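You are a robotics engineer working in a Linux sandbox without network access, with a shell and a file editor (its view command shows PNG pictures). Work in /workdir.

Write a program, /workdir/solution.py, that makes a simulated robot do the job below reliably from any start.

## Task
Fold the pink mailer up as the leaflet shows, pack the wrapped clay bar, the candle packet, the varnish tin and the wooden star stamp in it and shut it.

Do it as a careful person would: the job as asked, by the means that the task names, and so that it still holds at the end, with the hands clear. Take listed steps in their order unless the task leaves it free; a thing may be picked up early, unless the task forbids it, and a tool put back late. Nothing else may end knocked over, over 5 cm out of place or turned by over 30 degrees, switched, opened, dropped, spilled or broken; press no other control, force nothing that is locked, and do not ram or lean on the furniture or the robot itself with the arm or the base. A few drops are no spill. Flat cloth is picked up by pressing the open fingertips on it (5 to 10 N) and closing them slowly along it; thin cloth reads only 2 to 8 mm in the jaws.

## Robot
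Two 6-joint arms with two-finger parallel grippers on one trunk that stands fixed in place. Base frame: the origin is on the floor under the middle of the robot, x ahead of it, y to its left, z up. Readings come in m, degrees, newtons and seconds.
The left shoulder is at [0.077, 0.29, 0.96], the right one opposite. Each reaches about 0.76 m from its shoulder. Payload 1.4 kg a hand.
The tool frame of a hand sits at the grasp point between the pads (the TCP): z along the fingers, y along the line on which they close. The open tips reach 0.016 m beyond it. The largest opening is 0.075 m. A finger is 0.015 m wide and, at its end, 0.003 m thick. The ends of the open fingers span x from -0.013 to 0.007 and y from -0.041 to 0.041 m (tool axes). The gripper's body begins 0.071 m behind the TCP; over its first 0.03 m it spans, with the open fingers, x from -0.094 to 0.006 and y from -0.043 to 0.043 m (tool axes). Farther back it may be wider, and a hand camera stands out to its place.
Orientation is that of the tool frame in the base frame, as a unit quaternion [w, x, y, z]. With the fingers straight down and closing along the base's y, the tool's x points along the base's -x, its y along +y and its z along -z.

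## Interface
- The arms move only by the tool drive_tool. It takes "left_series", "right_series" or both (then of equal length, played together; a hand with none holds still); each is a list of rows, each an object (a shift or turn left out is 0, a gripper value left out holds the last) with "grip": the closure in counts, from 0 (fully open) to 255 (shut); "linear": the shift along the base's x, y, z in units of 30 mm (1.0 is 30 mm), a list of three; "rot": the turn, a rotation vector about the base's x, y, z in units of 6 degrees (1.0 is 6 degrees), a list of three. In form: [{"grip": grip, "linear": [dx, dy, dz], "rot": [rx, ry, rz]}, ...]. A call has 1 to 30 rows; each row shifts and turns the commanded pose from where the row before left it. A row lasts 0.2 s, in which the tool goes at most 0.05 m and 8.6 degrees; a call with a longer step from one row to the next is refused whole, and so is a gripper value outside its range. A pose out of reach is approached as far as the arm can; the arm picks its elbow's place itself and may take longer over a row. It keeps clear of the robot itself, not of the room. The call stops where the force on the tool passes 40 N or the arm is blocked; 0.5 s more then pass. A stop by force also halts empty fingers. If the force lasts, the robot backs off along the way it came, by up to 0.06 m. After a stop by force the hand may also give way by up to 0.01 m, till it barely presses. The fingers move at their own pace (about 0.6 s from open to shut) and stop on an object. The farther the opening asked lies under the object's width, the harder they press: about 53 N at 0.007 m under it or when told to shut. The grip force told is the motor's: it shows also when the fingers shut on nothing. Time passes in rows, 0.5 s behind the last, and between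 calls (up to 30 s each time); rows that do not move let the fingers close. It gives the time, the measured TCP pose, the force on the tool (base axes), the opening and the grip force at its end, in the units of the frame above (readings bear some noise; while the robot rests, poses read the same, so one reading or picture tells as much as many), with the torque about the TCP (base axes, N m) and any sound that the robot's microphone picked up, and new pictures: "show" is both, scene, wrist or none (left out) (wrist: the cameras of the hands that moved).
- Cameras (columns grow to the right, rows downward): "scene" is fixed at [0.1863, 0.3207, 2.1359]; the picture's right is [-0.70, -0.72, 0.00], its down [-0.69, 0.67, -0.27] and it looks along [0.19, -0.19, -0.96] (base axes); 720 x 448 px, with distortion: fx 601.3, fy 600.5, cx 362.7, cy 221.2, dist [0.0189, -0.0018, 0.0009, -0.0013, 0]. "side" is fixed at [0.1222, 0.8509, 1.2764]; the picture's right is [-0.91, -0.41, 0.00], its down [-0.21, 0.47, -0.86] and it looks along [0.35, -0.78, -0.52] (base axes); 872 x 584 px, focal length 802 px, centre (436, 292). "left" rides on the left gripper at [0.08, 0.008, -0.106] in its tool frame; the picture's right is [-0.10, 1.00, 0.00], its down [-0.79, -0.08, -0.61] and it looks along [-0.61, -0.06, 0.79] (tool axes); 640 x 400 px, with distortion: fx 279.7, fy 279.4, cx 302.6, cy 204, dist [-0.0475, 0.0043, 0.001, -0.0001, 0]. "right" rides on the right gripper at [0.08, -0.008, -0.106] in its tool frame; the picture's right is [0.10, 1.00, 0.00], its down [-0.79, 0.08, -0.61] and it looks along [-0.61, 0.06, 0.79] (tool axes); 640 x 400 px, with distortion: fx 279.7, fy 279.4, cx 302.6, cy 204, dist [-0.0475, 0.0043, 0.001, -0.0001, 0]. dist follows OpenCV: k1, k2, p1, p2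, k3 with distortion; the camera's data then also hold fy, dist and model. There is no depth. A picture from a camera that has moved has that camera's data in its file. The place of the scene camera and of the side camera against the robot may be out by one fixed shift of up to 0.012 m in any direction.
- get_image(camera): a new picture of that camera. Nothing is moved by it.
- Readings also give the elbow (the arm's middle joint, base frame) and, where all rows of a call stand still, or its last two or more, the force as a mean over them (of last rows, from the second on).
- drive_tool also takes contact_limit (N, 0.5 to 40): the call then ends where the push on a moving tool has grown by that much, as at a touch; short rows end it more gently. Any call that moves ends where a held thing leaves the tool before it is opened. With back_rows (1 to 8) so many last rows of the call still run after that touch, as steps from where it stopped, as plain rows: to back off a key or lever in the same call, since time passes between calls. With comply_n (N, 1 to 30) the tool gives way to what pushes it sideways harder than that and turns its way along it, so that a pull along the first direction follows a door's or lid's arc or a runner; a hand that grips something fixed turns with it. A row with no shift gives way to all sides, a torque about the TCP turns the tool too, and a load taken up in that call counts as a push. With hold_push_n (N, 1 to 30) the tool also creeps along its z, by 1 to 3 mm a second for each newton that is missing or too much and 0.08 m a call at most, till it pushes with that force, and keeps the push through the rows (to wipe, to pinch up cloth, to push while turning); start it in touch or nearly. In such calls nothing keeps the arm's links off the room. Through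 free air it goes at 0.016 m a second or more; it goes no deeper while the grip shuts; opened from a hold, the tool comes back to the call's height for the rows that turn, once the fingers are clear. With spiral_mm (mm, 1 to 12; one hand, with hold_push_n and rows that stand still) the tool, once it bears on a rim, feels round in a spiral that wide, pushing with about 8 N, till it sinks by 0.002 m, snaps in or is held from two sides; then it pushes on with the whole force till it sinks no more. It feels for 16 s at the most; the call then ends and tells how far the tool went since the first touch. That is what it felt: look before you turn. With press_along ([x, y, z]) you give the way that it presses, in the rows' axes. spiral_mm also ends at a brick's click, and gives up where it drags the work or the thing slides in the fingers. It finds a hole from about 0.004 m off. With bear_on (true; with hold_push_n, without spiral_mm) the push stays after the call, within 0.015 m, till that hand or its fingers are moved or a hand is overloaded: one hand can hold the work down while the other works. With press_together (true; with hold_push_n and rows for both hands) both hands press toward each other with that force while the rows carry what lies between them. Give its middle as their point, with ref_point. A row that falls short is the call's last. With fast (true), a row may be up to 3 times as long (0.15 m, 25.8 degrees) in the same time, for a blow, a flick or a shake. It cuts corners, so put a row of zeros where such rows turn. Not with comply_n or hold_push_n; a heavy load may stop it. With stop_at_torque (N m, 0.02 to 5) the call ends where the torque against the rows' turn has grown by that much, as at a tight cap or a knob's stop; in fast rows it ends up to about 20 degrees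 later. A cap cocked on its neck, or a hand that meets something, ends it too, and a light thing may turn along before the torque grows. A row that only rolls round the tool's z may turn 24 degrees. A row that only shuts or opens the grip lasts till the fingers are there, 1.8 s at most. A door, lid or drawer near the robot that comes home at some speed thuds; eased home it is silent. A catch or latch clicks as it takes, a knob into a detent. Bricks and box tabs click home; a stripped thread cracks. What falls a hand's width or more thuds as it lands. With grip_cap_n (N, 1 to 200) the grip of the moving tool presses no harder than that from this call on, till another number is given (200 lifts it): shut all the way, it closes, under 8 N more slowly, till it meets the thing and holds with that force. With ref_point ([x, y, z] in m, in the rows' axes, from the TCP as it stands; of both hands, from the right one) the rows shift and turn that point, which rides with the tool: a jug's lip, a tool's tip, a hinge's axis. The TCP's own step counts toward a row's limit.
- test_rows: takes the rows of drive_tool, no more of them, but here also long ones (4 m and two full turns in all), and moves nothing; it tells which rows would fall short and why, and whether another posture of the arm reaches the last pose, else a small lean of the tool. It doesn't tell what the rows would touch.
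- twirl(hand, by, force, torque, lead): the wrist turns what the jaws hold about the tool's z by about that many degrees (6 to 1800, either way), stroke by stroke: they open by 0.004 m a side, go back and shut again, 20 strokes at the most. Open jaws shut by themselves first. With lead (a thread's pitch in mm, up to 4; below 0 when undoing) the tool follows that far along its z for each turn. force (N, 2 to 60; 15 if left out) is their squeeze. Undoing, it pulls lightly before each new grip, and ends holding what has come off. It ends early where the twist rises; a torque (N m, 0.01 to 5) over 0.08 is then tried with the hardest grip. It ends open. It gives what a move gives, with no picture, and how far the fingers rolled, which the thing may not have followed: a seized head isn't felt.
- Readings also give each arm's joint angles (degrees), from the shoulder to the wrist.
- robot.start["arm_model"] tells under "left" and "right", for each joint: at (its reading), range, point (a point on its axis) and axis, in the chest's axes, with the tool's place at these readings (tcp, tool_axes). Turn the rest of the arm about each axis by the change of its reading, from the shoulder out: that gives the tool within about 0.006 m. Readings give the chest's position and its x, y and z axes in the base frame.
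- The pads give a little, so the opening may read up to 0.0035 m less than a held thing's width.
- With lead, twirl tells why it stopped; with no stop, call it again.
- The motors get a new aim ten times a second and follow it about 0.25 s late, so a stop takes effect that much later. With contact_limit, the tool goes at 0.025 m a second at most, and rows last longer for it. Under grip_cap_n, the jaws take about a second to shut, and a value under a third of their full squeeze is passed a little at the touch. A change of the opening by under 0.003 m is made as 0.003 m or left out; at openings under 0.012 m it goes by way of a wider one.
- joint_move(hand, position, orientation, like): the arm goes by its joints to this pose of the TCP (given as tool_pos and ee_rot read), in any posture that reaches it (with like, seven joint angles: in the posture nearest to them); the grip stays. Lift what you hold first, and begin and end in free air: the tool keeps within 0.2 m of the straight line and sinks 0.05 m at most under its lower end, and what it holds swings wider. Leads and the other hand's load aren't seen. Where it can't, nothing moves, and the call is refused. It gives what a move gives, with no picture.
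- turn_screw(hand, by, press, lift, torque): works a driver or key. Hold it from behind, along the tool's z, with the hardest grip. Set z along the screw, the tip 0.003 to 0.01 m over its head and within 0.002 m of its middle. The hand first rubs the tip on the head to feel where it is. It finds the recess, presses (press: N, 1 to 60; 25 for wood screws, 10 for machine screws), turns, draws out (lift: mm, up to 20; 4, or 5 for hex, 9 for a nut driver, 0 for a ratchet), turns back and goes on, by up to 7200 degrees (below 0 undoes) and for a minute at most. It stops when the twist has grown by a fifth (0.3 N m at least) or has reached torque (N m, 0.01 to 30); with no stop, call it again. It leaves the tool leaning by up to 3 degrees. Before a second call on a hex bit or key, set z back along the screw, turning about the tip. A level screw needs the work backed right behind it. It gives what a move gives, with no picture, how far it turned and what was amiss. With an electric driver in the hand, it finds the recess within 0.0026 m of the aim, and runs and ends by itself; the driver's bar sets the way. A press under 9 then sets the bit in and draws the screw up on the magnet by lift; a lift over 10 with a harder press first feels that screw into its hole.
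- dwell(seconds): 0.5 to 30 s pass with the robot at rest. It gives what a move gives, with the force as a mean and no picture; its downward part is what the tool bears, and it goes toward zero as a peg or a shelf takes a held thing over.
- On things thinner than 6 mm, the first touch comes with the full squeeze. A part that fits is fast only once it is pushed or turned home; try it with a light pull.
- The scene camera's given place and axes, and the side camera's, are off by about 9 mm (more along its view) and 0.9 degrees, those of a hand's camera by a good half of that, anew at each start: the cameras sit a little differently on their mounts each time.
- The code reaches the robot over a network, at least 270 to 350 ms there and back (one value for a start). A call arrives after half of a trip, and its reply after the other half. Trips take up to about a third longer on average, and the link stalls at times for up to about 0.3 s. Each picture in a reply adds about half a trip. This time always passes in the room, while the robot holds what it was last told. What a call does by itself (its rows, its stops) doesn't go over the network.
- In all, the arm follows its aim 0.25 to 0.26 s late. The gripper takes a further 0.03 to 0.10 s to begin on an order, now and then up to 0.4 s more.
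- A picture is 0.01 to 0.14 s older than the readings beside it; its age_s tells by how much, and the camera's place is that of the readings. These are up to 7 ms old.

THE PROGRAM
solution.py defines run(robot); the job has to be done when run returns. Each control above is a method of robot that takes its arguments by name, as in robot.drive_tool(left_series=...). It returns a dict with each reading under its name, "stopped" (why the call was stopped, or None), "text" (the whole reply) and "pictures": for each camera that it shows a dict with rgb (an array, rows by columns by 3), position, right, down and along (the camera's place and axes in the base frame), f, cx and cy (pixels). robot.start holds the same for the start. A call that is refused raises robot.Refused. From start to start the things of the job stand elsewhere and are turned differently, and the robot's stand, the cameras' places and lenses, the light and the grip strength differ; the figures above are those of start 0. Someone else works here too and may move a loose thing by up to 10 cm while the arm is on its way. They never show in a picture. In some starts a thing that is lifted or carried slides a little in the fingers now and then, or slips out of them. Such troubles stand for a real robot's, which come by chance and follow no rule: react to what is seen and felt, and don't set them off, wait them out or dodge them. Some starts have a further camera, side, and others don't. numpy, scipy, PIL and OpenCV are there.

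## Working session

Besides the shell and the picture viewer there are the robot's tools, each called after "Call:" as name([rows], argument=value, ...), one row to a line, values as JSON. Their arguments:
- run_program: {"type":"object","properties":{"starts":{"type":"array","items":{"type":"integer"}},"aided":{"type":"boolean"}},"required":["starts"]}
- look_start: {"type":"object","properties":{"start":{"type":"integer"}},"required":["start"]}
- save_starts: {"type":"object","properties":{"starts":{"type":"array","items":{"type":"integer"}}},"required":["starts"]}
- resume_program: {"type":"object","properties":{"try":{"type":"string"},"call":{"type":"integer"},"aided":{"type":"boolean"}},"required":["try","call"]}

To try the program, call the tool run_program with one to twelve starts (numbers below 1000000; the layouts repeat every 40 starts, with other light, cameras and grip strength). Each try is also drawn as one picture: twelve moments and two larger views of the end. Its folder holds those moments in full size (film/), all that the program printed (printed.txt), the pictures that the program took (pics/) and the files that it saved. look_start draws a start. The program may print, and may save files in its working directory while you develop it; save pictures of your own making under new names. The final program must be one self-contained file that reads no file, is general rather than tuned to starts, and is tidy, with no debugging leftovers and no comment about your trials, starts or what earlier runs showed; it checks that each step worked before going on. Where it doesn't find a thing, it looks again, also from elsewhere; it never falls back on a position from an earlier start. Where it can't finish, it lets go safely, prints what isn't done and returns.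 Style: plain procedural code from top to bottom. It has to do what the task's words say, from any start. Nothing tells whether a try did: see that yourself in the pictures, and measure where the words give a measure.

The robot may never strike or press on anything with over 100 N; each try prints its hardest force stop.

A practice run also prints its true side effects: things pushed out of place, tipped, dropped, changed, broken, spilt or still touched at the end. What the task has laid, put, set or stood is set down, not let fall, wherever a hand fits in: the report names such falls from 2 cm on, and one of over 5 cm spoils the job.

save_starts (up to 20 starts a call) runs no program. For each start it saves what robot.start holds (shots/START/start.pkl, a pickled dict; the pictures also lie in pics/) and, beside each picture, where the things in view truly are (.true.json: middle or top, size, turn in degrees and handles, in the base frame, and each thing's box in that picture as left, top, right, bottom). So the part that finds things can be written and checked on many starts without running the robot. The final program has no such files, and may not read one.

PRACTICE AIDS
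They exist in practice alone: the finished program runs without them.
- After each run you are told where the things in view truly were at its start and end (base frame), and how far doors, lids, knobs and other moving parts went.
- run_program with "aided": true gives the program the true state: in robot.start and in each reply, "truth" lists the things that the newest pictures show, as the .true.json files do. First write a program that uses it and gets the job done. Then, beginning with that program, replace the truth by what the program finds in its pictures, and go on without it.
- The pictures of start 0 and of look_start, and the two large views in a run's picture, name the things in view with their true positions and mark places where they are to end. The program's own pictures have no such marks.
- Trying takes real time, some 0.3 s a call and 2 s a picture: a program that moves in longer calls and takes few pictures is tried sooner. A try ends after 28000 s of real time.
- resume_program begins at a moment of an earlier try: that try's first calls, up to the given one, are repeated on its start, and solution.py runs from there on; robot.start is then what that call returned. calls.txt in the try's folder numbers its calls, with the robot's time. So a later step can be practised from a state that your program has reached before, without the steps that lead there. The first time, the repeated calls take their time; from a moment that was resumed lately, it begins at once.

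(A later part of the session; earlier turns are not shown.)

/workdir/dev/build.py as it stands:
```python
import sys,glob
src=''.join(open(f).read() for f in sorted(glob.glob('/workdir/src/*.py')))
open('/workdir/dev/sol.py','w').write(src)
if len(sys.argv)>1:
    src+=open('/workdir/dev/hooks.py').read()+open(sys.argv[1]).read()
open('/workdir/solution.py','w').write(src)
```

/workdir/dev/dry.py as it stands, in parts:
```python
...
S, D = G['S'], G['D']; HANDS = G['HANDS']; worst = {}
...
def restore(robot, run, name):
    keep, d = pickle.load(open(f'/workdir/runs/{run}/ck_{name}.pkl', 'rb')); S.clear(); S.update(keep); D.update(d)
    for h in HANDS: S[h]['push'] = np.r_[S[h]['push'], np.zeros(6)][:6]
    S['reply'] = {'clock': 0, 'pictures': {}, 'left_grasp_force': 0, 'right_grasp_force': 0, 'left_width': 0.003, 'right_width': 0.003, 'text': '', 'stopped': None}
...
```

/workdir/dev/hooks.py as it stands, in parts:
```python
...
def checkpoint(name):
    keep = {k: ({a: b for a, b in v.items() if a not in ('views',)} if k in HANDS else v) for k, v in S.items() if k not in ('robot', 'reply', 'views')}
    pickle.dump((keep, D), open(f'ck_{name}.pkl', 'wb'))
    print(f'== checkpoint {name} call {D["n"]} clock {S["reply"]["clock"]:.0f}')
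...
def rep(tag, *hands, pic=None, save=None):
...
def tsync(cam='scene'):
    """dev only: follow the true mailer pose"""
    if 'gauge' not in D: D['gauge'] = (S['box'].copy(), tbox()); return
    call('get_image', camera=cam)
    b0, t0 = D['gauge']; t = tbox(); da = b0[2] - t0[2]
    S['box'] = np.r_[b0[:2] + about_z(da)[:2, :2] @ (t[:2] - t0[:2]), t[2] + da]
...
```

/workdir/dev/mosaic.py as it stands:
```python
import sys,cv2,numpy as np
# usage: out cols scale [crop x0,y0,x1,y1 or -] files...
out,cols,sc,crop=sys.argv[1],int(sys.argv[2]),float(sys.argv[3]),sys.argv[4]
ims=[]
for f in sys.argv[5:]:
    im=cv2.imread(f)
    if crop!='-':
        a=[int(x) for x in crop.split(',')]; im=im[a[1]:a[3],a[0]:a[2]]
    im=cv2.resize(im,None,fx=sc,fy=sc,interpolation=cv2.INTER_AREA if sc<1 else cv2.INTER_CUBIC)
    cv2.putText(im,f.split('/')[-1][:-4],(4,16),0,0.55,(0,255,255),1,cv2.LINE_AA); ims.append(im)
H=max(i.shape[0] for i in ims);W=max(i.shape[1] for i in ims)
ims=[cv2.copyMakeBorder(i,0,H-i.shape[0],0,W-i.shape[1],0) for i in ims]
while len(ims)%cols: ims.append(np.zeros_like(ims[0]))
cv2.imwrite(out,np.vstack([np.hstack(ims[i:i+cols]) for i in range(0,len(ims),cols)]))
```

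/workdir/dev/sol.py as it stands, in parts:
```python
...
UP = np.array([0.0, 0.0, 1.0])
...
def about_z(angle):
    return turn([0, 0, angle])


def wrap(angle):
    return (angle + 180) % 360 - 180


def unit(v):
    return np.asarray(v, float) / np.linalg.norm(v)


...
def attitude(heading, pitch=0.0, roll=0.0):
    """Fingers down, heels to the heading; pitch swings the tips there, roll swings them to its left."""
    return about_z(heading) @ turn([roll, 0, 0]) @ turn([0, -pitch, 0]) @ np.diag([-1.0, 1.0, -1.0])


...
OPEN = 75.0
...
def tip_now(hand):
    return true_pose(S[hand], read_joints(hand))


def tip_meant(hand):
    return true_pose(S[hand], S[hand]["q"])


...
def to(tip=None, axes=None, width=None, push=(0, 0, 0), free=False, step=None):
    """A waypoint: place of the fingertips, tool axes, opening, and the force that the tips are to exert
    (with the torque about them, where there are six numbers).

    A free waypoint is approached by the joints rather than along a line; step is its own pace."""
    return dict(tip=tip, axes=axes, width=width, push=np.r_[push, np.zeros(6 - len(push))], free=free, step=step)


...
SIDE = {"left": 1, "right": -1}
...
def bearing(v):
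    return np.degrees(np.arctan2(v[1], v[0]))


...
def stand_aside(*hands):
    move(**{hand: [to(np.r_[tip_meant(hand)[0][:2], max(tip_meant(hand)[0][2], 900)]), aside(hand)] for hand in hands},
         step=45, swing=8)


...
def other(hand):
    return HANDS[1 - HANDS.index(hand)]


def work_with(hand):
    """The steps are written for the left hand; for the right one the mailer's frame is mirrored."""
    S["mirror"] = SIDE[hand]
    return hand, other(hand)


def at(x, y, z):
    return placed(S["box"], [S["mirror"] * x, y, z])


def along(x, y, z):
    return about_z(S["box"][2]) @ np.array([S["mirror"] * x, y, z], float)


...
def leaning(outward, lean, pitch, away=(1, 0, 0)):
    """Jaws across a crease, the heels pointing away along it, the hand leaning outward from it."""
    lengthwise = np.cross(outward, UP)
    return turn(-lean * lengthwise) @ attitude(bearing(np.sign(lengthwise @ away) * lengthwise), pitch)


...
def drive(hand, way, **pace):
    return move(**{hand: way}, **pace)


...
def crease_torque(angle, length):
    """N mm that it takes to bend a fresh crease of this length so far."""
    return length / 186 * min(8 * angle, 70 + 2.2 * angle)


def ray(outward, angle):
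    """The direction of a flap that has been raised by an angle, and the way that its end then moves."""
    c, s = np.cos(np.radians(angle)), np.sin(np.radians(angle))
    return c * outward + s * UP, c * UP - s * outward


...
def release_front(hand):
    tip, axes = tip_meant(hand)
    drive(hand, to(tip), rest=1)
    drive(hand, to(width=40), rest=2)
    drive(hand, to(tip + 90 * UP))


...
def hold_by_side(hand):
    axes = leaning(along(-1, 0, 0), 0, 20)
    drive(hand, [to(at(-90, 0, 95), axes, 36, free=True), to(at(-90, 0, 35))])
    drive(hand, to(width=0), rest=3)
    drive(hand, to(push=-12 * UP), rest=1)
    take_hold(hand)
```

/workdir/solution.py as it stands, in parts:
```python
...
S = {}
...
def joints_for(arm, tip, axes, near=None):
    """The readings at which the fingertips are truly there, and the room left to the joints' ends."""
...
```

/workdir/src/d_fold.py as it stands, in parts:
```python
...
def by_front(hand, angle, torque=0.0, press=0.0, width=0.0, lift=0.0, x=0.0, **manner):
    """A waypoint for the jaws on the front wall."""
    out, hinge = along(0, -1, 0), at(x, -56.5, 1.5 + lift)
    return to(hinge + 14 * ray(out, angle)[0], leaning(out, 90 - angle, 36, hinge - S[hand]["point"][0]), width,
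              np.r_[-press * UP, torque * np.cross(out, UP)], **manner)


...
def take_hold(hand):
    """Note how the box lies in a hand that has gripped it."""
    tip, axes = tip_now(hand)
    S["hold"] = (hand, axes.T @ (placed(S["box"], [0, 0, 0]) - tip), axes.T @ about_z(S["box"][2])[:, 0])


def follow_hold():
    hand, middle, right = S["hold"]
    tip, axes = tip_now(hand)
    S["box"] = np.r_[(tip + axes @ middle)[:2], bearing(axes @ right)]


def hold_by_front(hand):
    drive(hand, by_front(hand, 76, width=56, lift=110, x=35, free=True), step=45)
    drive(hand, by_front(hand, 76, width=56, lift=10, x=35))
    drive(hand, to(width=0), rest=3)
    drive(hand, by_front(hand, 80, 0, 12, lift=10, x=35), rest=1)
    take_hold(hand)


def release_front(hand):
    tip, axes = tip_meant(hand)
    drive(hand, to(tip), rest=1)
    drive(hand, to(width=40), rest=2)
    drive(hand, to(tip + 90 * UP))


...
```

View /workdir/tmp/m.png

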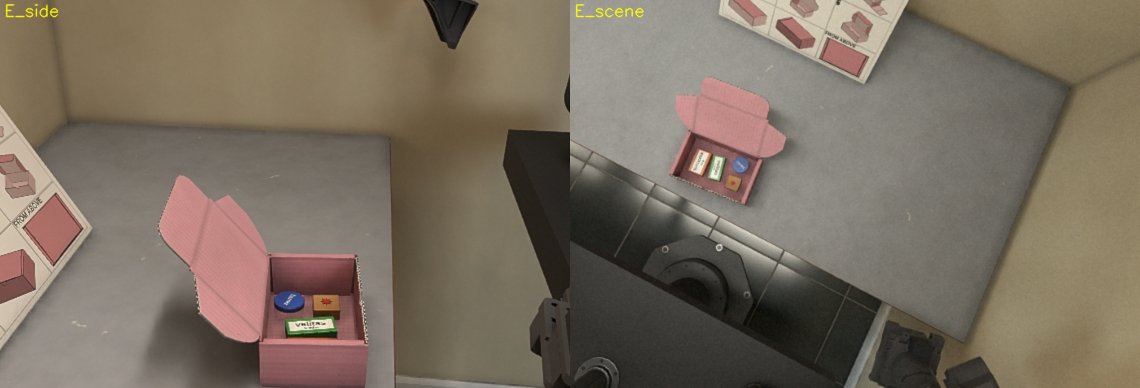

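```bash
cd /workdir
cp dev/e3.py dev/e_pack.py
cat > src/e_lid.py <<'E'


# ---------------------------------------------------------------- the lid

def on_lid(lid, x, way, ahead=0.0):
    """A point so far along the lid from its hinge, and so far ahead of its inner face."""
    radial, onward = ray(along(0, 1, 0), 90 + lid)
    return at(x, 57.5, 60.5) + way * radial + ahead * onward


def by_tuck(hand, lid, tuck, torque=0.0, own=0.0, width=0.0, reach=22.0, **manner):
    """A waypoint for the jaws on the tuck flap; torque and own are what the lid's crease and its own take."""
    out, hinge = along(0, 1, 0), on_lid(lid, -20, 109.5)
    rod = reach * ray(out, 90 + lid + tuck)[0]
    force = (torque - own) / 109.5 * ray(out, 90 + lid)[1]
    return to(hinge + rod, leaning(out, -lid - tuck, 30, along(1, 0, 0)), width,
              np.r_[force, np.cross(force, rod) + own * np.cross(out, UP)], **manner)


def fold_tuck(hand):
    drive(hand, by_tuck(hand, -38, 45, width=OPEN, reach=90, free=True), step=45)
    drive(hand, by_tuck(hand, -32, 42, width=OPEN), step=15)
    rep('astride', hand, pic='side', save='k0')
    drive(hand, by_tuck(hand, -28, 40, 0, 100), rest=3)
    rep('pinch', hand, pic='side', save='k1')
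    for lid, tuck in ((-22, 70), (-22, 95), (-22, 115)):
        drive(hand, by_tuck(hand, lid, tuck, 60, crease_torque(tuck, 157)), swing=5, rest=1)
        rep(f'{lid} {tuck}', hand, pic='side', save=f'k{tuck}')
    drive(hand, [by_tuck(hand, 0, 85, 100, 100), by_tuck(hand, 25, 62, 150)], swing=5, step=15, rest=1)
    rep('fwd', hand, pic='side', save='k2')
    drive(hand, [by_tuck(hand, 5, 62)], swing=5, step=15)
    drive(hand, to(width=40), rest=2)
    drive(hand, by_tuck(hand, 5, 62, width=40, reach=85))
    rep('free', hand, pic='side', save='k3')


def fold_wing(hand, lid):
    """Push the left wing round with one finger and squeeze it against the lid."""
    out = along(-1, 0, 0)
    radial, onward = ray(along(0, 1, 0), 90 + lid)
    axes = leaning(along(0, 1, 0), -lid, 50, out)
    axes = leaning(along(0, 1, 0), -lid, -50, out) if 0 else leaning(along(0, 1, 0), -lid, 55, -out)

    def finger(beyond, ahead, width=66.0, push=(0, 0), **manner):
        """The leading finger's pad is so far beyond the wing's crease and so far ahead of the lid."""
        return to(on_lid(lid, -82 - beyond, 62, ahead - width / 2), axes, width, push[0] * out + push[1] * onward, **manner)
    drive(hand, finger(110, -25, free=True), step=45)
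    drive(hand, finger(38, -25))
    for way in ([finger(38, 0), finger(38, 35, push=(-1, 1.5))], [finger(20, 44, push=(-2, 1))], [finger(0, 42, push=(-3.5, 0))],
                [finger(-12, 38, 60, (-3.5, -1))], [finger(-24, 33, 36, (-3, 0))]):
        drive(hand, way, step=6, rest=1)
        rep('wing', hand, pic='side', save=f'w{D["n"]}')
    drive(hand, finger(-24, 4, 0), rest=3)
    rep('crimp', hand, pic='side', save=f'w{D["n"]}')
    drive(hand, [finger(-24, 20, 36), finger(-8, 40, 60), finger(25, 40, 60), finger(90, 30, 60)], step=12)
    rep('free', hand, pic='side', save=f'w{D["n"]}')
E
cat > dev/e3.py <<'E'
def run(robot):
    restore(robot,'066_start13','packed')
    hand, holder = work_with('right')
    hold_by_side(hand)
    hand, holder = work_with('left')
    fold_tuck(hand); checkpoint('tuck')
    drive(hand, to(at(-200,-20,200)))
    fold_wing(hand, 5)
    rep('',pic='side scene',save='E'); checkpoint('wing')
E
export OMP_NUM_THREADS=1 OPENBLAS_NUM_THREADS=1; python3 dev/build.py dev/e3.py; python3 dev/dry.py
```

```text
unreachable [-20.  113.9 236.1] (array([ 23.7,  54.2,  28.6,  79. ,  66.6, -58.1]), -90.0) from [-41.4  -2.9 103.4  73.3  77.7 -47.9]
FAIL GiveUp('a pose that the job needs is out of reach') ['run:1164', 'fold_tuck:1044', 'drive:711', 'move:241', '<genexpr>:241', 'leg_length:227', 'plan_leg:33', 'plan_leg:222']
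rows 30
```

```bash
cd /workdir; cat > dev/scan.py <<'E'
"""exec with: from dev.scan import *  -> library in globals, S restored from a checkpoint"""
import pickle, numpy as np
exec(compile(open('/workdir/solution.py').read(), 'solution.py', 'exec'), globals())
def load(run, name):
    keep, d = pickle.load(open(f'/workdir/runs/{run}/ck_{name}.pkl', 'rb')); S.clear(); S.update(keep); D.update(d)
def room(hand, w):
    q, r = joints_for(S[hand], w['tip'], w['axes']); return int(r)
E
cat > dev/t15.py <<'E'
import sys; sys.path.insert(0,'/workdir/dev')
from scan import *
load('066_start13','packed')
work_with('left')
out=lambda: along(-1,0,0)
for box in ((450,0,-90),(420,0,-90),(400,0,-90),(420,40,-90),(420,0,-70),(420,40,-65)):
    S['box']=np.array(box,float); print(box)
    for beta in (40,55,70):
        print('  wing beta',beta,[ [room('left',to(on_lid(l,-82-u,62,v),leaning(along(0,1,0),-l0,beta,-out()))) for u,v in ((110,-58),(38,-58),(38,0),(-24,0))] for l,l0 in ((-20,-10),(0,0),(10,10))])
    for al in (30,50):
        r=[]
        for l,t,reach in ((0,10,90),(0,10,22),(10,10,90),(10,0,22),(-20,70,22),(-20,115,22),(-30,120,22),(25,62,22),(5,62,85)):
            w=by_tuck('left',l,t,reach=reach); w['axes']=leaning(along(0,1,0),-l-t,al,along(1,0,0)); r.append(room('left',w))
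        print('  tuck',al,r)
E
export OMP_NUM_THREADS=1 OPENBLAS_NUM_THREADS=1; python3 dev/t15.py
```

```text
(450, 0, -90)
  wing beta 40 [[-90, -90, -90, -90], [0, 6, 28, 32], [28, 35, 44, 52]]
  wing beta 55 [[-90, -90, 8, 20], [-1, 17, 32, 34], [25, 33, 34, 37]]
  wing beta 70 [[-90, -90, 15, 17], [-90, 17, 17, 19], [11, 17, 18, 21]]
  tuck 30 [10, 27, 36, 31, 49, -2, 7, -1, 21]
  tuck 50 [34, 45, 50, 45, 47, -1, 6, -5, 14]
(420, 0, -90)
  wing beta 40 [[-90, -90, 11, 14], [13, 21, 33, 38], [32, 41, 46, 54]]
  wing beta 55 [[-90, -90, 18, 30], [11, 27, 33, 35], [25, 34, 34, 38]]
  wing beta 70 [[-90, 7, 17, 18], [0, 17, 17, 20], [10, 17, 18, 22]]
  tuck 30 [18, 33, 39, 36, 46, -6, 2, -4, 16]
  tuck 50 [39, 45, 51, 46, 39, -6, 1, -10, 9]
(400, 0, -90)
  wing beta 40 [[-90, -90, 16, 21], [18, 26, 37, 42], [33, 44, 46, 54]]
  wing beta 55 [[-8, 10, 23, 32], [16, 32, 33, 35], [24, 34, 34, 38]]
  wing beta 70 [[-90, 17, 17, 18], [5, 17, 17, 20], [9, 18, 18, 22]]
  tuck 30 [21, 36, 41, 38, 41, -9, 0, -7, 14]
  tuck 50 [42, 46, 52, 47, 35, -10, -2, -13, 5]
(420, 40, -90)
  wing beta 40 [[-90, -90, 7, 12], [8, 17, 29, 35], [26, 37, 39, 49]]
  wing beta 55 [[-90, -90, 10, 23], [1, 19, 31, 33], [16, 32, 32, 35]]
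  wing beta 70 [[-90, -90, 7, 17], [-20, 14, 17, 18], [-3, 17, 17, 19]]
  tuck 30 [19, 33, 39, 36, 40, -11, -1, -11, 9]
  tuck 50 [35, 43, 48, 43, 36, -10, -1, -15, 4]
(420, 0, -70)
  wing beta 40 [[34, 38, 45, 47], [47, 52, 52, 58], [47, 54, 40, 49]]
  wing beta 55 [[32, 34, 35, 39], [34, 38, 40, 46], [37, 43, 29, 37]]
  wing beta 70 [[17, 21, 23, 29], [19, 25, 27, 34], [20, 28, 21, 27]]
  tuck 30 [29, 43, 42, 45, 46, -5, 3, 5, 30]
  tuck 50 [58, 57, 52, 53, 32, -9, -2, -6, 14]
(420, 40, -65)
  wing beta 40 [[35, 41, 47, 50], [48, 53, 45, 53], [41, 47, 34, 43]]
  wing beta 55 [[31, 34, 35, 39], [34, 38, 34, 40], [36, 38, 24, 30]]
  wing beta 70 [[17, 20, 22, 28], [18, 24, 24, 28], [19, 27, 16, 21]]
  tuck 30 [31, 46, 44, 47, 40, -9, 0, 2, 26]
  tuck 50 [59, 50, 46, 46, 26, -14, -7, -10, 10]
```

```bash
cd /workdir; cat > dev/t15.py <<'E'
import sys; sys.path.insert(0,'/workdir/dev')
from scan import *
load('066_start13','packed')
work_with('left')
def tk(l,t,reach,al):
    w=by_tuck('right',l,t,reach=reach); w['axes']=leaning(along(0,1,0),-l-t,al,along(1,0,0)); return w
def face(l,t,lean,al):
    p=on_lid(l,0,109.5)+38*ray(along(0,1,0),90+l+t)[0]
    return to(p,leaning(along(0,1,0),-lean,al,along(1,0,0)))
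for box in ((450,0,-25),(450,40,-25),(450,0,0),(450,-40,0),(420,0,0),(420,40,0),(480,0,0),(450,0,15)):
    S['box']=np.array(box,float); print(box)
    for al in (20,35):
        print('  tuck',al,[room('right',tk(l,t,r,al)) for l,t,r in ((5,0,85),(5,0,22),(-20,70,22),(-20,115,22),(-25,125,22),(25,62,22),(5,62,85))],
          'face',[room('right',face(l,t,le,al)) for l,t,le in ((10,60,10),(30,60,20),(48,100,45),(68,110,60))],
          'stop',[room('left',to(at(0,60,35),leaning(along(0,1,0),le,al,along(1,0,0)))) for le in (50,65)])
print(joints_for(S['right'],*(lambda w:(w['tip'],w['axes']))(tk(-20,115,22,20))), S['right']['limits'].T)
E
export OMP_NUM_THREADS=1 OPENBLAS_NUM_THREADS=1; python3 dev/t15.py
```

```text
(450, 0, -25)
  tuck 20 [-90, 5, 38, -8, -15, -7, 21] face [31, 51, 30, 20] stop [36, 21]
  tuck 35 [-90, 21, 35, -9, -15, -11, 16] face [42, 47, 23, 13] stop [39, 26]
(450, 40, -25)
  tuck 20 [-90, -90, 36, -3, -9, -3, 25] face [25, 47, 35, 24] stop [35, 20]
  tuck 35 [-90, -90, 33, -4, -9, -6, 21] face [36, 43, 29, 18] stop [36, 23]
(450, 0, 0)
  tuck 20 [0, 24, 57, -5, -14, 5, 39] face [36, 55, 48, 40] stop [46, 36]
  tuck 35 [31, 45, 46, -10, -17, -3, 25] face [57, 54, 32, 27] stop [31, 23]
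(450, -40, 0)
  tuck 20 [13, 30, 54, -9, -19, 5, 35] face [39, 56, 46, 38] stop [48, 40]
  tuck 35 [36, 50, 40, -14, -21, -5, 23] face [60, 49, 29, 25] stop [34, 23]
(420, 0, 0)
  tuck 20 [11, 27, 52, -10, -19, 0, 31] face [39, 57, 40, 32] stop [38, 35]
  tuck 35 [32, 46, 40, -15, -21, -9, 19] face [58, 48, 25, 20] stop [24, 17]
(420, 40, 0)
  tuck 20 [-90, 20, 52, -5, -13, 2, 34] face [35, 56, 43, 35] stop [36, 32]
  tuck 35 [26, 41, 47, -9, -16, -6, 22] face [54, 54, 30, 23] stop [21, 19]
(480, 0, 0)
  tuck 20 [-90, 17, 59, 0, -9, 11, 39] face [32, 52, 55, 42] stop [48, 35]
  tuck 35 [29, 44, 53, -5, -12, 1, 32] face [56, 61, 40, 33] stop [39, 30]
(450, 0, 15)
  tuck 20 [11, 29, 52, -4, -15, 17, 26] face [36, 49, 47, 32] stop [31, 27]
  tuck 35 [40, 54, 47, -8, -16, 5, 38] face [61, 59, 44, 41] stop [21, 8]
(array([ 27.5,  56.8, 113.2, -92.5,  31.2, 105.5]), np.float64(-4.491655364606231)) [[-148.  -88.    2.  -88.    2. -118.]
 [ 173.  118.  175.   88.  178.  118.]]
```

```bash
cd /workdir
python3 - <<'E'
s=open('src/d_fold.py').read()
i=s.index("def hold_by_front"); j=s.index("def release_front")
s=s[:i]+'''def square_to(hand, outward, offset):
    """A wall lies flat between the jaws: correct the box's turn and its place across that wall."""
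    tip, axes = tip_now(hand)
    normal = axes[:, 1] * np.sign(axes[:, 1] @ outward)
    level = unit(normal * [1, 1, 0])
    shift = normal @ (tip - at(0, 0, 1.5)) / (normal @ level) - offset
    S["box"] = S["box"] + np.r_[shift * level[:2], wrap(bearing(level) - bearing(outward))]


def hold_by_front(hand, angle=80.0):
    drive(hand, by_front(hand, angle - 4, width=56, lift=110, x=35, free=True), step=45)
    drive(hand, by_front(hand, angle - 2, width=56, lift=10, x=35))
    drive(hand, by_front(hand, angle, lift=10, x=35), rest=4)
    a = S["box"].copy(); tsync(); t = S["box"].copy(); S["box"] = a
    square_to(hand, along(0, -1, 0), 56.5)
    print('   grip: before', a - t, 'after', S["box"] - t)
    take_hold(hand)
    drive(hand, by_front(hand, angle, 0, 12, lift=10, x=35), rest=1)


def shift_box(hand, goal):
    """Slide the box to a pose by the hand that holds it."""
    drive(hand, to(push=UP * 0.0), rest=1)
    start, way = S["box"], []
    tip, axes = tip_meant(hand)
    change = np.r_[goal[:2] - start[:2], wrap(goal[2] - start[2])]
    for k in np.linspace(0, 1, 5)[1:]:
        spin = about_z(k * change[2])
        way.append(to(spin @ (tip - at(0, 0, 0)) + at(0, 0, 0) + np.r_[k * change[:2], 0], spin @ axes))
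    drive(hand, way, step=15, swing=5, rest=2)
    follow_hold()
    drive(hand, to(push=-12 * UP), rest=1)


'''+s[j:]
open('src/d_fold.py','w').write(s)
s=open('src/e_lid.py').read()
s=s.replace("    axes = leaning(along(0, 1, 0), -lid, 50, out)\n    axes = leaning(along(0, 1, 0), -lid, -50, out) if 0 else leaning(along(0, 1, 0), -lid, 55, -out)\n","    axes = leaning(along(0, 1, 0), -lid, 55, -out)\n")
open('src/e_lid.py','w').write(s)
E
python3 - <<'E'
import sys; sys.path.insert(0,'/workdir/dev')
import os; os.system('cd /workdir; python3 dev/build.py dev/e3.py')
from scan import *
load('066_start13','packed'); work_with('left'); S['box']=np.array([450,0,-90.])
print(leaning(along(0,1,0),0,55,along(1,0,0)).round(2))
E
```

```text
[[-0.   1.   0. ]
 [ 0.6  0.  -0.8]
 [-0.8  0.  -0.6]]
```

```bash
cd /workdir; python3 - <<'E'
s=open('src/e_lid.py').read()
i=s.index("def fold_wing")
s=s[:i]+'''def fold_wing(hand):
    """Push the left wing round with one finger and squeeze it against the lid."""
    out, back = along(-1, 0, 0), along(0, 1, 0)

    def finger(lid, beyond, ahead, width=70.0, push=(0, 0), **manner):
        """The leading finger's pad is so far beyond the wing's crease and so far ahead of the lid."""
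        return to(on_lid(lid, -82 - beyond, 58, ahead - width / 2), leaning(back, -lid, 55, -out), width,
                  push[0] * out + push[1] * ray(back, 90 + lid)[1], **manner)
    drive(hand, finger(-25, 110, -10, 40, free=True), step=45)
    drive(hand, [finger(-25, 85, -30, 20), finger(-25, 36, -30, 20)])
    for way in ([finger(-20, 36, 0, 30, (0, 1))], [finger(-8, 34, 22, 50, (-1, 1.5))], [finger(-8, 20, 33, push=(-2, 1))], [finger(-12, 0, 35, push=(-3.5, 0))],
                [finger(-15, -12, 32, 60, (-3.5, -1))], [finger(-15, -24, 28, 36, (-3, 0))]):
        drive(hand, way, step=6, rest=1)
        rep('wing', hand, pic='side scene', save=f'w{D["n"]}')
    drive(hand, finger(-15, -24, 3, 0), rest=3)
    rep('crimp', hand, pic='side scene', save=f'w{D["n"]}')
    drive(hand, [finger(-15, -24, 20, 36), finger(-15, -8, 36, 56), finger(-15, 25, 36, 56), finger(-15, 100, 30, 56)], step=12)
    rep('free', hand, pic='side scene', save=f'w{D["n"]}')
'''
open('src/e_lid.py','w').write(s)
E
cat > dev/e3.py <<'E'
def chk(tag):
    follow_hold(); a=S['box'].copy(); tsync(); print('   box',tag,a,'err',a-S['box']); S['box']=a
def run(robot):
    restore(robot,'066_start13','packed')
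    for side in ('right','left'):
        holder, hand = work_with(other(side))
        hold_by_front(holder, 89)
        shift_box(holder, np.array([425., -10*SIDE[side], -90+20*SIDE[side]])); chk('turned')
        work_with(side)
        fold_wing(hand); chk('wing')
        stand_aside(hand)
        if side=='right': release_front(holder); stand_aside(holder)
        checkpoint(side)
E
export OMP_NUM_THREADS=1 OPENBLAS_NUM_THREADS=1; python3 dev/build.py dev/e3.py; python3 dev/dry.py
```

```text
rows 267
```

Call:
resume_program(try="066_start13", call=361, aided=true)

```text
start 13: the program ran to its end; ended at 786 s after 78 calls; force stops 0; side effects: kit box lid is still touched; kit box flap is still touched; picture: runs/067_start13/film.png
truly, at the start (base frame, m): pink mailer middle [0.466, -0.103, 0.741], turned -84.0 degrees; wrapped clay bar middle [0.591, 0.197, 0.749], turned 14.0 degrees; pink mailer inside top [0.47, -0.103, 0.743], turned -84.0 degrees; candle packet middle [0.428, 0.214, 0.749], turned 76.0 degrees; varnish tin middle [0.506, -0.365, 0.749], turned 58.0 degrees; wooden star stamp middle [0.551, -0.446, 0.749], turned -12.0 degrees; pink mailer right front ear middle [0.393, -0.226, 0.741], turned to -0.0 degrees (shut 90.0, open 0.0); pink mailer front wall middle [0.381, -0.112, 0.741], turned to 0.0 degrees (shut 90.0, open 0.0); pink mailer right outer wall middle [0.478, -0.225, 0.741], turned to -0.0 degrees (shut 90.0, open 0.0); pink mailer right wall top middle [0.482, -0.258, 0.741], turned to 0.0 degrees (shut 90.0, open 0.0); pink mailer right inner wall middle [0.485, -0.29, 0.741], turned to 0.0 degrees (shut 90.0, open 0.0); pink mailer left front ear middle [0.37, 0.003, 0.741], turned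 to -0.0 degrees (shut 90.0, open 0.0); pink mailer right back ear middle [0.562, -0.209, 0.741], turned to 0.0 degrees (shut 90.0, open 0.0); pink mailer left wall top middle [0.45, 0.052, 0.741], turned to 0.0 degrees (shut 90.0, open 0.0); pink mailer left outer wall middle [0.454, 0.019, 0.741], turned to -0.0 degrees (shut 90.0, open 0.0); pink mailer left inner wall middle [0.447, 0.084, 0.741], turned to 0.0 degrees (shut 90.0, open 0.0)
truly, at the end (base frame, m): pink mailer middle [0.372, 0.114, 0.741], turned -71.0 degrees; wrapped clay bar middle [0.378, 0.167, 0.752], turned 15.0 degrees; pink mailer inside top [0.376, 0.115, 0.743], turned -71.0 degrees; candle packet middle [0.393, 0.125, 0.752], turned -156.0 degrees; varnish tin middle [0.422, 0.074, 0.752], turned 86.0 degrees; wooden star stamp middle [0.388, 0.063, 0.752], turned 23.0 degrees; pink mailer lid middle [0.384, 0.118, 0.834], turned to 51.1 degrees (shut 90.0, open 0.0); pink mailer tuck flap middle [0.335, 0.101, 0.892], turned to -33.3 degrees (shut 90.0, open 0.0); pink mailer right lid wing middle [0.418, 0.02, 0.837], turned to -6.7 degrees (shut 90.0, open 0.0); pink mailer right wall top middle [0.401, 0.028, 0.8], turned to 93.7 degrees (shut 90.0, open 0.0); pink mailer right inner wall middle [0.4, 0.032, 0.771], turned to 85.6 degrees (shut 90.0, open 0.0); pink mailer right outer wall middle [0.402, 0.025, 0.771], turned to 89.6 degrees (shut 90.0, open 0.0); pink mailer front wall middle [0.318, 0.096, 0.771], turned to 89.7 degrees (shut 90.0, open 0.0); pink mailer back wall middle [0.425, 0.132, 0.771], turned to 91.0 degrees (shut 90.0, open 0.0); pink mailer left wall top middle [0.343, 0.199, 0.8], turned to 92.8 degrees (shut 90.0, open 0.0); pink mailer left lid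 wing middle [0.352, 0.216, 0.837], turned to -8.0 degrees (shut 90.0, open 0.0)
truly, parts that move: pink mailer right front ear turns from 90 (shut) to 0 (open) degrees: -0 at the start, -0 to 89.5 on the way, 89.5 at the end; pink mailer front wall turns from 90 (shut) to 0 (open) degrees: 0 at the start, 0 to 91 on the way, 89.7 at the end; pink mailer right outer wall turns from 90 (shut) to 0 (open) degrees: -0 at the start, -0 to 89.6 on the way, 89.6 at the end; pink mailer right wall top turns from 90 (shut) to 0 (open) degrees: 0 at the start, 0 to 95.1 on the way, 93.7 at the end; pink mailer right inner wall turns from 90 (shut) to 0 (open) degrees: 0 at the start, 0 to 89.2 on the way, 85.6 at the end; pink mailer left front ear turns from 90 (shut) to 0 (open) degrees: -0 at the start, -0 to -0 on the way, -0 at the end; pink mailer right back ear turns from 90 (shut) to 0 (open) degrees: 0 at the start, 0 to 89.5 on the way, 89.5 at the end; pink mailer left wall top turns from 90 (shut) to 0 (open) degrees: 0 at the start, 0 to 93.2 on the way, 92.8 at the end
```

```bash
cd /workdir; cat runs/067*/out.txt | sed -E 's/ R\[[^]]*\]//g; s/ +/ /g; s/ (RT|RI|RO|RFE|RBE|LFE|LBE|LT|LI|LO|F|B)=[0-9]+//g' | cut -c1-260; python3 dev/mosaic.py tmp/m.png 4 0.8 200,60,650,440 $(ls runs/067_start13/w*_side.png | sed -n '1p;4p;7p;8p;9p;12p;15p;16p')
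```

```text
 grip: before [ 2. -0.1 0. ] after [-0.5 -0.2 0.3]
 box turned [ 423.3 10.4 -110. ] err [0.8 0.9 0.7]
[375] wing |r [119.7 89.5 108. ] e[ 1.6 -1.8 -1.8] F[-2 -1 -2] w30 | M[ 422. 20. -109.] z2 t0 RW=6 LID=-21
[378] wing |r [117. 68.9 116.5] e[ 0.9 0.4 -1. ] F[-3 -1 -2] w50 | M[ 422. 20. -109.] z3 t2 RW=12 LID=-1
[381] wing |r [102.1 77. 118.2] e[0. 9.6 0.5] F[-4 -1 -2] w70 | M[ 421. 21. -109.] z3 t2 RW=13 LID=3
[384] wing |r [ 74.5 82. 124.2] e[-7.5 12.5 7. ] F[-1 -3 0] w70 | M[ 421. 22. -109.] z3 t1 RW=8 LID=4 TK=-1
[387] wing |r [ 60.5 83.6 126.2] e[-9.5 13.1 9.2] F[-1 -2 -1] w60 | M[ 421. 22. -109.] z2 t0 RW=5 LID=2 TK=-1
[390] wing |r [ 49.6 69.4 125.9] e[-8.4 6.6 6.8] F[-2 0 -1] w36 | M[ 421. 22. -109.] z2 t0 RW=6 LID=5 TK=-1
[393] crimp |r [ 56.9 71. 116.5] e[-1.1 1.5 -0.7] F[ 2 -1 1] w0 | M[ 421. 22. -109.] z2 t0 RW=4 LID=-5 TK=-1
[396] free |r [180.8 70.4 115.9] e[-1.2 -0.1 -1.1] F[2 0 3] w56 | M[ 421. 20. -110.] z2 t0 RW=4 LID=-8
 box wing [ 422.4 10.6 -111.1] err [0.9 1. 0.6]
== checkpoint right call 402 clock 734
 grip: before [ -37.8 -120.9 3.6] after [ 12.6 -140.9 3. ]
 ! 407 drive_tool stopped in row 4 (right hand): the arm was blocked; the commanded pose is now the measured one
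 box turned [481.8 13.4 -68.3] err [106.4 -91.5 5.4]
[416] wing |l [-119.3 86.4 110.6] e[-1.3 -5. 0.7] F[ 2 0 -2] w30 | M[372. 114. -71.] z1 t0 LID=51 TK=-33 RW=-7 LW=-8
[419] wing |l [-112.3 59.4 119.6] e[ 3.7 -9.1 2.1] F[ 2 0 -2] w50 | M[372. 114. -71.] z1 t0 LID=51 TK=-33 RW=-7 LW=-8
[422] wing |l [-96.4 59.8 119.8] e[ 5.7 -7.6 2.2] F[ 2 0 -2] w70 | M[372. 114. -71.] z1 t0 LID=51 TK=-33 RW=-7 LW=-8
[425] wing |l [-70.6 68.4 124.3] e[11.5 -1.1 7.1] F[ 0 -1 1] w70 | M[372. 114. -71.] z1 t0 LID=51 TK=-33 RW=-7 LW=-8
[428] wing |l [-59.9 75.6 124.7] e[10.2 5.1 7.7] F[ 0 -1 0] w60 | M[372. 114. -71.] z1 t0 LID=51 TK=-33 RW=-7 LW=-8
[431] wing |l [-47.8 62.5 126.6] e[10.2 -0.2 7.5] F[ 1 0 -2] w36 | M[372. 114. -71.] z1 t0 LID=51 TK=-33 RW=-7 LW=-8
[434] crimp |l [-54.3 66.1 118.3] e[ 3.7 -3.4 1.1] F[-1 0 0] w0 | M[372. 114. -71.] z1 t0 LID=51 TK=-33 RW=-7 LW=-8
[437] free |l [-182.1 67.2 116. ] e[-0. -3.3 -1. ] F[-2 0 3] w56 | M[372. 114. -71.] z1 t0 LID=51 TK=-33 RW=-7 LW=-8
 box wing [481.6 13.9 -68. ] err [106.3 -91.1 4.7]
== checkpoint left call 439 clock 786
```

View /workdir/tmp/m.png

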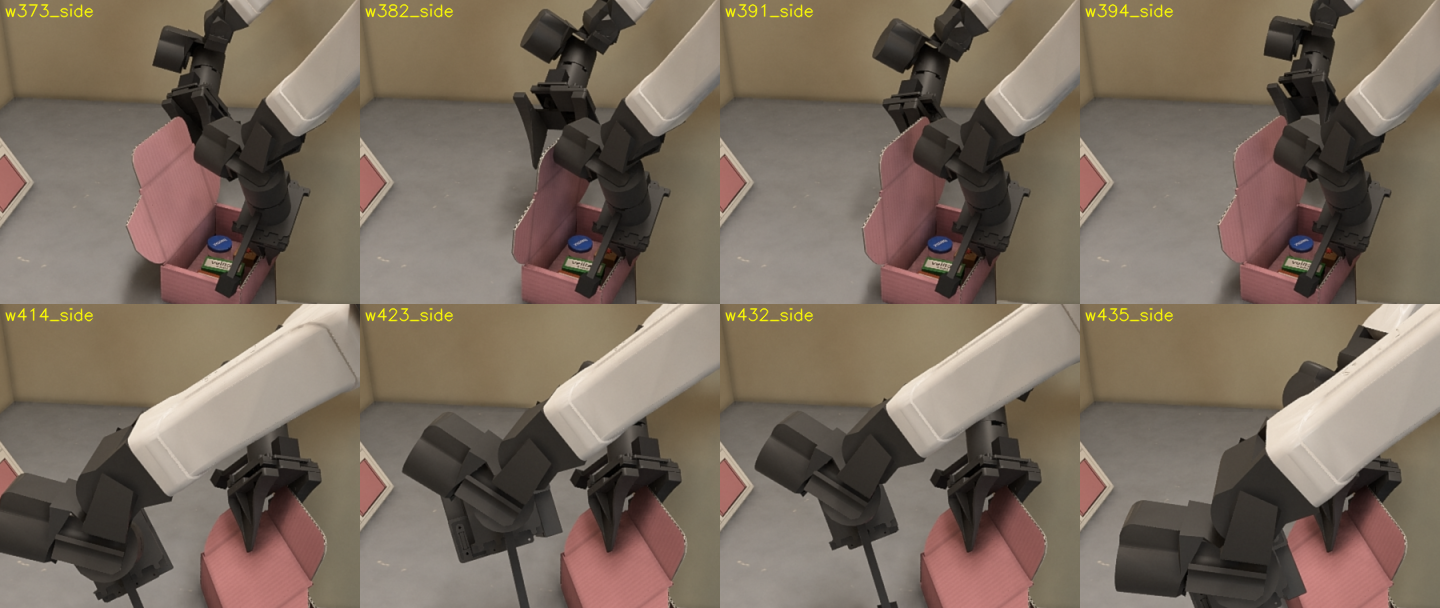

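```bash
cd /workdir
cat > dev/t15.py <<'E'
import sys; sys.path.insert(0,'/workdir/dev')
from scan import *
load('066_start13','packed')
work_with('left')
back=lambda: along(0,1,0)
for box in ((400,0,-90),(420,0,-90),(450,0,-90),(420,0,-80),(420,-40,-90),(450,0,-70)):
    S['box']=np.array(box,float); print(box)
    for al in (45,55,65):
        print('  al',al,[[room('left',to(on_lid(-35,x,135),leaning(back(),-th,al,along(1,0,0)))) for x in (-125,-40)] for th in (-10,0,10)],
         'T1',[room('left',to(on_lid(l,-40,109.5)+22*ray(back(),90+l+t)[0],leaning(back(),-l-t,al,along(1,0,0)))) for l,t in ((-25,105),(-25,115),(20,60))])
    print('  stop',[[room('left',to(at(x,60,35),attitude(S['box'][2]+h,p))) for x,h,p in ((-20,0,55),(-20,-15,55),(-20,0,65),(-40,-15,65),(-100,-15,65))]])
E
export OMP_NUM_THREADS=1 OPENBLAS_NUM_THREADS=1; python3 dev/t15.py
```

```text
(400, 0, -90)
  al 45 [[-90, -90], [12, 18], [32, 39]] T1 [12, -4, 1]
  al 55 [[-90, -90], [16, 30], [33, 38]] T1 [11, -3, 0]
  al 65 [[-2, 23], [20, 25], [23, 27]] T1 [12, 0, -1]
  stop [[37, 32, 27, 22, 11]]
(420, 0, -90)
  al 45 [[-90, -90], [1, -90], [28, 34]] T1 [15, -1, 4]
  al 55 [[-90, -90], [9, 22], [31, 37]] T1 [14, 0, 2]
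  al 65 [[-90, 0], [13, 25], [23, 27]] T1 [15, 2, 2]
  stop [[36, 32, 27, 22, 10]]
(450, 0, -90)
  al 45 [[-90, -90], [-90, -90], [18, 15]] T1 [19, 3, 8]
  al 55 [[-90, -90], [-90, -90], [22, 30]] T1 [19, 5, 7]
  al 65 [[-90, -90], [-90, 5], [23, 26]] T1 [20, 7, 7]
  stop [[36, 26, 26, 19, 2]]
(420, 0, -80)
  al 45 [[7, -90], [28, 31], [45, 48]] T1 [12, -3, 4]
  al 55 [[18, 29], [34, 38], [37, 42]] T1 [10, -4, 0]
  al 65 [[22, 26], [24, 29], [26, 32]] T1 [9, -2, -2]
  stop [[42, 34, 33, 23, 22]]
(420, -40, -90)
  al 45 [[-90, -90], [2, -90], [32, 34]] T1 [18, 2, 8]
  al 55 [[-90, -90], [16, 19], [35, 40]] T1 [16, 3, 5]
  al 65 [[-90, 6], [23, 27], [24, 29]] T1 [17, 5, 4]
  stop [[39, 33, 30, 22, 21]]
(450, 0, -70)
  al 45 [[23, 22], [39, 40], [52, 55]] T1 [15, 0, 10]
  al 55 [[34, 38], [38, 43], [42, 48]] T1 [11, -1, 4]
  al 65 [[25, 30], [28, 35], [31, 39]] T1 [9, -1, 0]
  stop [[47, 38, 40, 27, 24]]
```

```bash
cd /workdir; cat > src/e_lid.py <<'E'


# ---------------------------------------------------------------- the lid

def on_lid(lid, x, way, ahead=0.0):
    """A point so far along the lid from its hinge, and so far ahead of its inner face."""
    radial, onward = ray(along(0, 1, 0), 90 + lid)
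    return at(x, 57.5, 60.5) + way * radial + ahead * onward


def by_tuck(lid, tuck, torque=0.0, own=0.0, press=0.0, width=0.0, x=-40.0, **manner):
    """A waypoint for the jaws on the tuck flap; torque and own are what the lid's crease and its own take."""
    back = along(0, 1, 0)
    radial, onward = ray(back, 90 + lid)
    rod, force = 20 * ray(back, 90 + lid + tuck)[0], (torque - own) / 109.5 * onward - press * radial
    return to(on_lid(lid, x, 109.5) + rod, leaning(back, -lid - tuck, 55, along(1, 0, 0)), width,
              np.r_[force, np.cross(force, rod) + own * np.cross(back, UP)], **manner)


def take_tuck(hand, lid):
    """Come in from the side and pinch the flat tuck flap, on a lid that leans by about so much."""
    axes = by_tuck(10, 0)["axes"]
    drive(hand, to(on_lid(lid, -190, 150), axes, OPEN, free=True), step=45)
    drive(hand, [to(on_lid(lid, -110, 135)), to(on_lid(lid, -40, 130))], step=15)
    rep('astride', hand, pic='side', save=f'k{D["n"]}')
    drive(hand, to(width=0), rest=3)
    rep('pinch', hand, pic='side', save=f'k{D["n"]}')


def leave_tuck(hand, lid, tuck):
    drive(hand, by_tuck(lid, tuck), rest=1)
    drive(hand, to(width=40), rest=2)
    drive(hand, [by_tuck(lid, tuck, width=40, x=-120), by_tuck(lid, tuck, width=40, x=-190)])


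def erect_lid(hand):
    drive(hand, [by_tuck(-15, 20, 60, 0, 4), by_tuck(10, 0, 110, 0, 6), by_tuck(35, 0, 150, 0, 6), by_tuck(8, 0, 0, 0, 6)], step=12, swing=5, rest=1)
    rep('erect', hand, pic='side', save=f'k{D["n"]}')


def fold_wing(hand):
    """Push the left wing round with one finger and squeeze it against the lid."""
    out, back = along(-1, 0, 0), along(0, 1, 0)

    def finger(beyond, ahead, width=70.0, push=(0, 0), **manner):
        """The leading finger's pad is so far beyond the wing's crease and so far ahead of the lid."""
        return to(on_lid(8, -82 - beyond, 60, ahead - width / 2), leaning(back, -8, 58, -out), width,
                  push[0] * out + push[1] * ray(back, 98)[1], **manner)
    drive(hand, finger(110, -18, 20, free=True), step=45)
    drive(hand, finger(36, -18, 20))
    for way in ([finger(36, 0, 30, (0, 1)), finger(34, 20, 50, (-1, 1.5))], [finger(22, 33, push=(-2, 1))], [finger(2, 36, push=(-3.5, 0))],
                [finger(-12, 33, 60, (-3.5, -1))], [finger(-24, 28, 36, (-3, 0))]):
        drive(hand, way, step=6, rest=1)
        rep('wing', hand, other(hand), pic='side scene', save=f'w{D["n"]}')
    drive(hand, finger(-24, 3, 0), rest=3)
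    rep('crimp', hand, pic='side scene', save=f'w{D["n"]}')
    drive(hand, [finger(-24, 20, 36), finger(-8, 36, 56), finger(25, 36, 56), finger(110, 30, 56)], step=12)
    rep('free', hand, pic='side scene', save=f'w{D["n"]}')
E
cat > dev/e3.py <<'E'
def chk(tag):
    a=S['box'].copy(); tsync(); print('   box',tag,a,'err',a-S['box'])
def run(robot):
    restore(robot,'066_start13','packed')
    holder, hand = work_with('left')
    take_tuck(holder,-35); erect_lid(holder); chk('erect')
    work_with('right'); fold_wing(hand); chk('wing')
    checkpoint('right')
    work_with('left'); leave_tuck(holder,8,0); chk('left go')
    holder, hand = work_with('right')
    take_tuck(holder,8); drive(holder, by_tuck(8,0,0,0,6), rest=1)
    work_with('left'); fold_wing(hand); chk('wing')
    checkpoint('wings')
E
export OMP_NUM_THREADS=1 OPENBLAS_NUM_THREADS=1; python3 dev/build.py dev/e3.py; python3 dev/dry.py
```

```text
rows 189
```

Call:
resume_program(try="066_start13", call=361, aided=true)

```text
start 13: the program ran to its end; ended at 760 s after 66 calls; force stops 0; side effects: kit box flap is still touched; picture: runs/068_start13/film.png
truly, at the start (base frame, m): pink mailer middle [0.466, -0.103, 0.741], turned -84.0 degrees; wrapped clay bar middle [0.591, 0.197, 0.749], turned 14.0 degrees; pink mailer inside top [0.47, -0.103, 0.743], turned -84.0 degrees; candle packet middle [0.428, 0.214, 0.749], turned 76.0 degrees; varnish tin middle [0.506, -0.365, 0.749], turned 58.0 degrees; wooden star stamp middle [0.551, -0.446, 0.749], turned -12.0 degrees; pink mailer right front ear middle [0.393, -0.226, 0.741], turned to -0.0 degrees (shut 90.0, open 0.0); pink mailer front wall middle [0.381, -0.112, 0.741], turned to 0.0 degrees (shut 90.0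, open 0.0); pink mailer right outer wall middle [0.478, -0.225, 0.741], turned to -0.0 degrees (shut 90.0, open 0.0); pink mailer right wall top middle [0.482, -0.258, 0.741], turned to 0.0 degrees (shut 90.0, open 0.0); pink mailer right inner wall middle [0.485, -0.29, 0.741], turned to 0.0 degrees (shut 90.0, open 0.0); pink mailer left front ear middle [0.37, 0.003, 0.741], turned to -0.0 degrees (shut 90.0, open 0.0); pink mailer right back ear middle [0.562, -0.209, 0.741], turned to 0.0 degrees (shut 90.0, open 0.0); pink mailer left wall top middle [0.45, 0.052, 0.741], turned to 0.0 degrees (shut 90.0, open 0.0); pink mailer left outer wall middle [0.454, 0.019, 0.741], turned to -0.0 degrees (shut 90.0, open 0.0); pink mailer left inner wall middle [0.447, 0.084, 0.741], turned to 0.0 degrees (shut 90.0, open 0.0)
truly, at the end (base frame, m): pink mailer middle [0.436, 0.009, 0.741], turned -86.0 degrees; wrapped clay bar middle [0.456, 0.061, 0.752], turned 4.0 degrees; pink mailer inside top [0.44, 0.01, 0.743], turned -86.0 degrees; candle packet middle [0.436, 0.014, 0.752], turned -169.0 degrees; varnish tin middle [0.474, -0.034, 0.752], turned 73.0 degrees; wooden star stamp middle [0.418, -0.038, 0.752], turned 5.0 degrees; pink mailer tuck flap middle [0.475, 0.012, 0.935], turned to -1.1 degrees (shut 90.0, open 0.0); pink mailer right lid wing middle [0.492, -0.091, 0.856], turned to 1.4 degrees (shut 90.0, open 0.0); pink mailer lid middle [0.485, 0.013, 0.855], turned to 7.2 degrees (shut 90.0, open 0.0); pink mailer left lid wing middle [0.458, 0.091, 0.853], turned to 95.6 degrees (shut 90.0, open 0.0); pink mailer left wall top middle [0.43, 0.099, 0.801], turned to 88.3 degrees (shut 90.0, open 0.0); pink mailer right wall top middle [0.443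, -0.081, 0.801], turned to 89.8 degrees (shut 90.0, open 0.0); pink mailer left outer wall middle [0.429, 0.103, 0.771], turned to 89.5 degrees (shut 90.0, open 0.0); pink mailer left inner wall middle [0.43, 0.096, 0.772], turned to 91.0 degrees (shut 90.0, open 0.0); pink mailer left front ear middle [0.398, 0.097, 0.77], turned to 89.5 degrees (shut 90.0, open 0.0); pink mailer right inner wall middle [0.443, -0.077, 0.772], turned to 89.5 degrees (shut 90.0, open 0.0)
truly, parts that move: pink mailer right front ear turns from 90 (shut) to 0 (open) degrees: -0 at the start, -0 to 89.5 on the way, 89.5 at the end; pink mailer front wall turns from 90 (shut) to 0 (open) degrees: 0 at the start, 0 to 89.6 on the way, 89.6 at the end; pink mailer right outer wall turns from 90 (shut) to 0 (open) degrees: -0 at the start, -0 to 89.5 on the way, 89.5 at the end; pink mailer right wall top turns from 90 (shut) to 0 (open) degrees: 0 at the start, 0 to 90.2 on the way, 89.8 at the end; pink mailer right inner wall turns from 90 (shut) to 0 (open) degrees: 0 at the start, 0 to 89.5 on the way, 89.5 at the end; pink mailer left front ear turns from 90 (shut) to 0 (open) degrees: -0 at the start, -0 to 89.5 on the way, 89.5 at the end; pink mailer right back ear turns from 90 (shut) to 0 (open) degrees: 0 at the start, 0 to 89.5 on the way, 89.5 at the end; pink mailer left wall top turns from 90 (shut) to 0 (open) degrees: 0 at the start, 0 to 88.6 on the way, 88.3 at the end
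```

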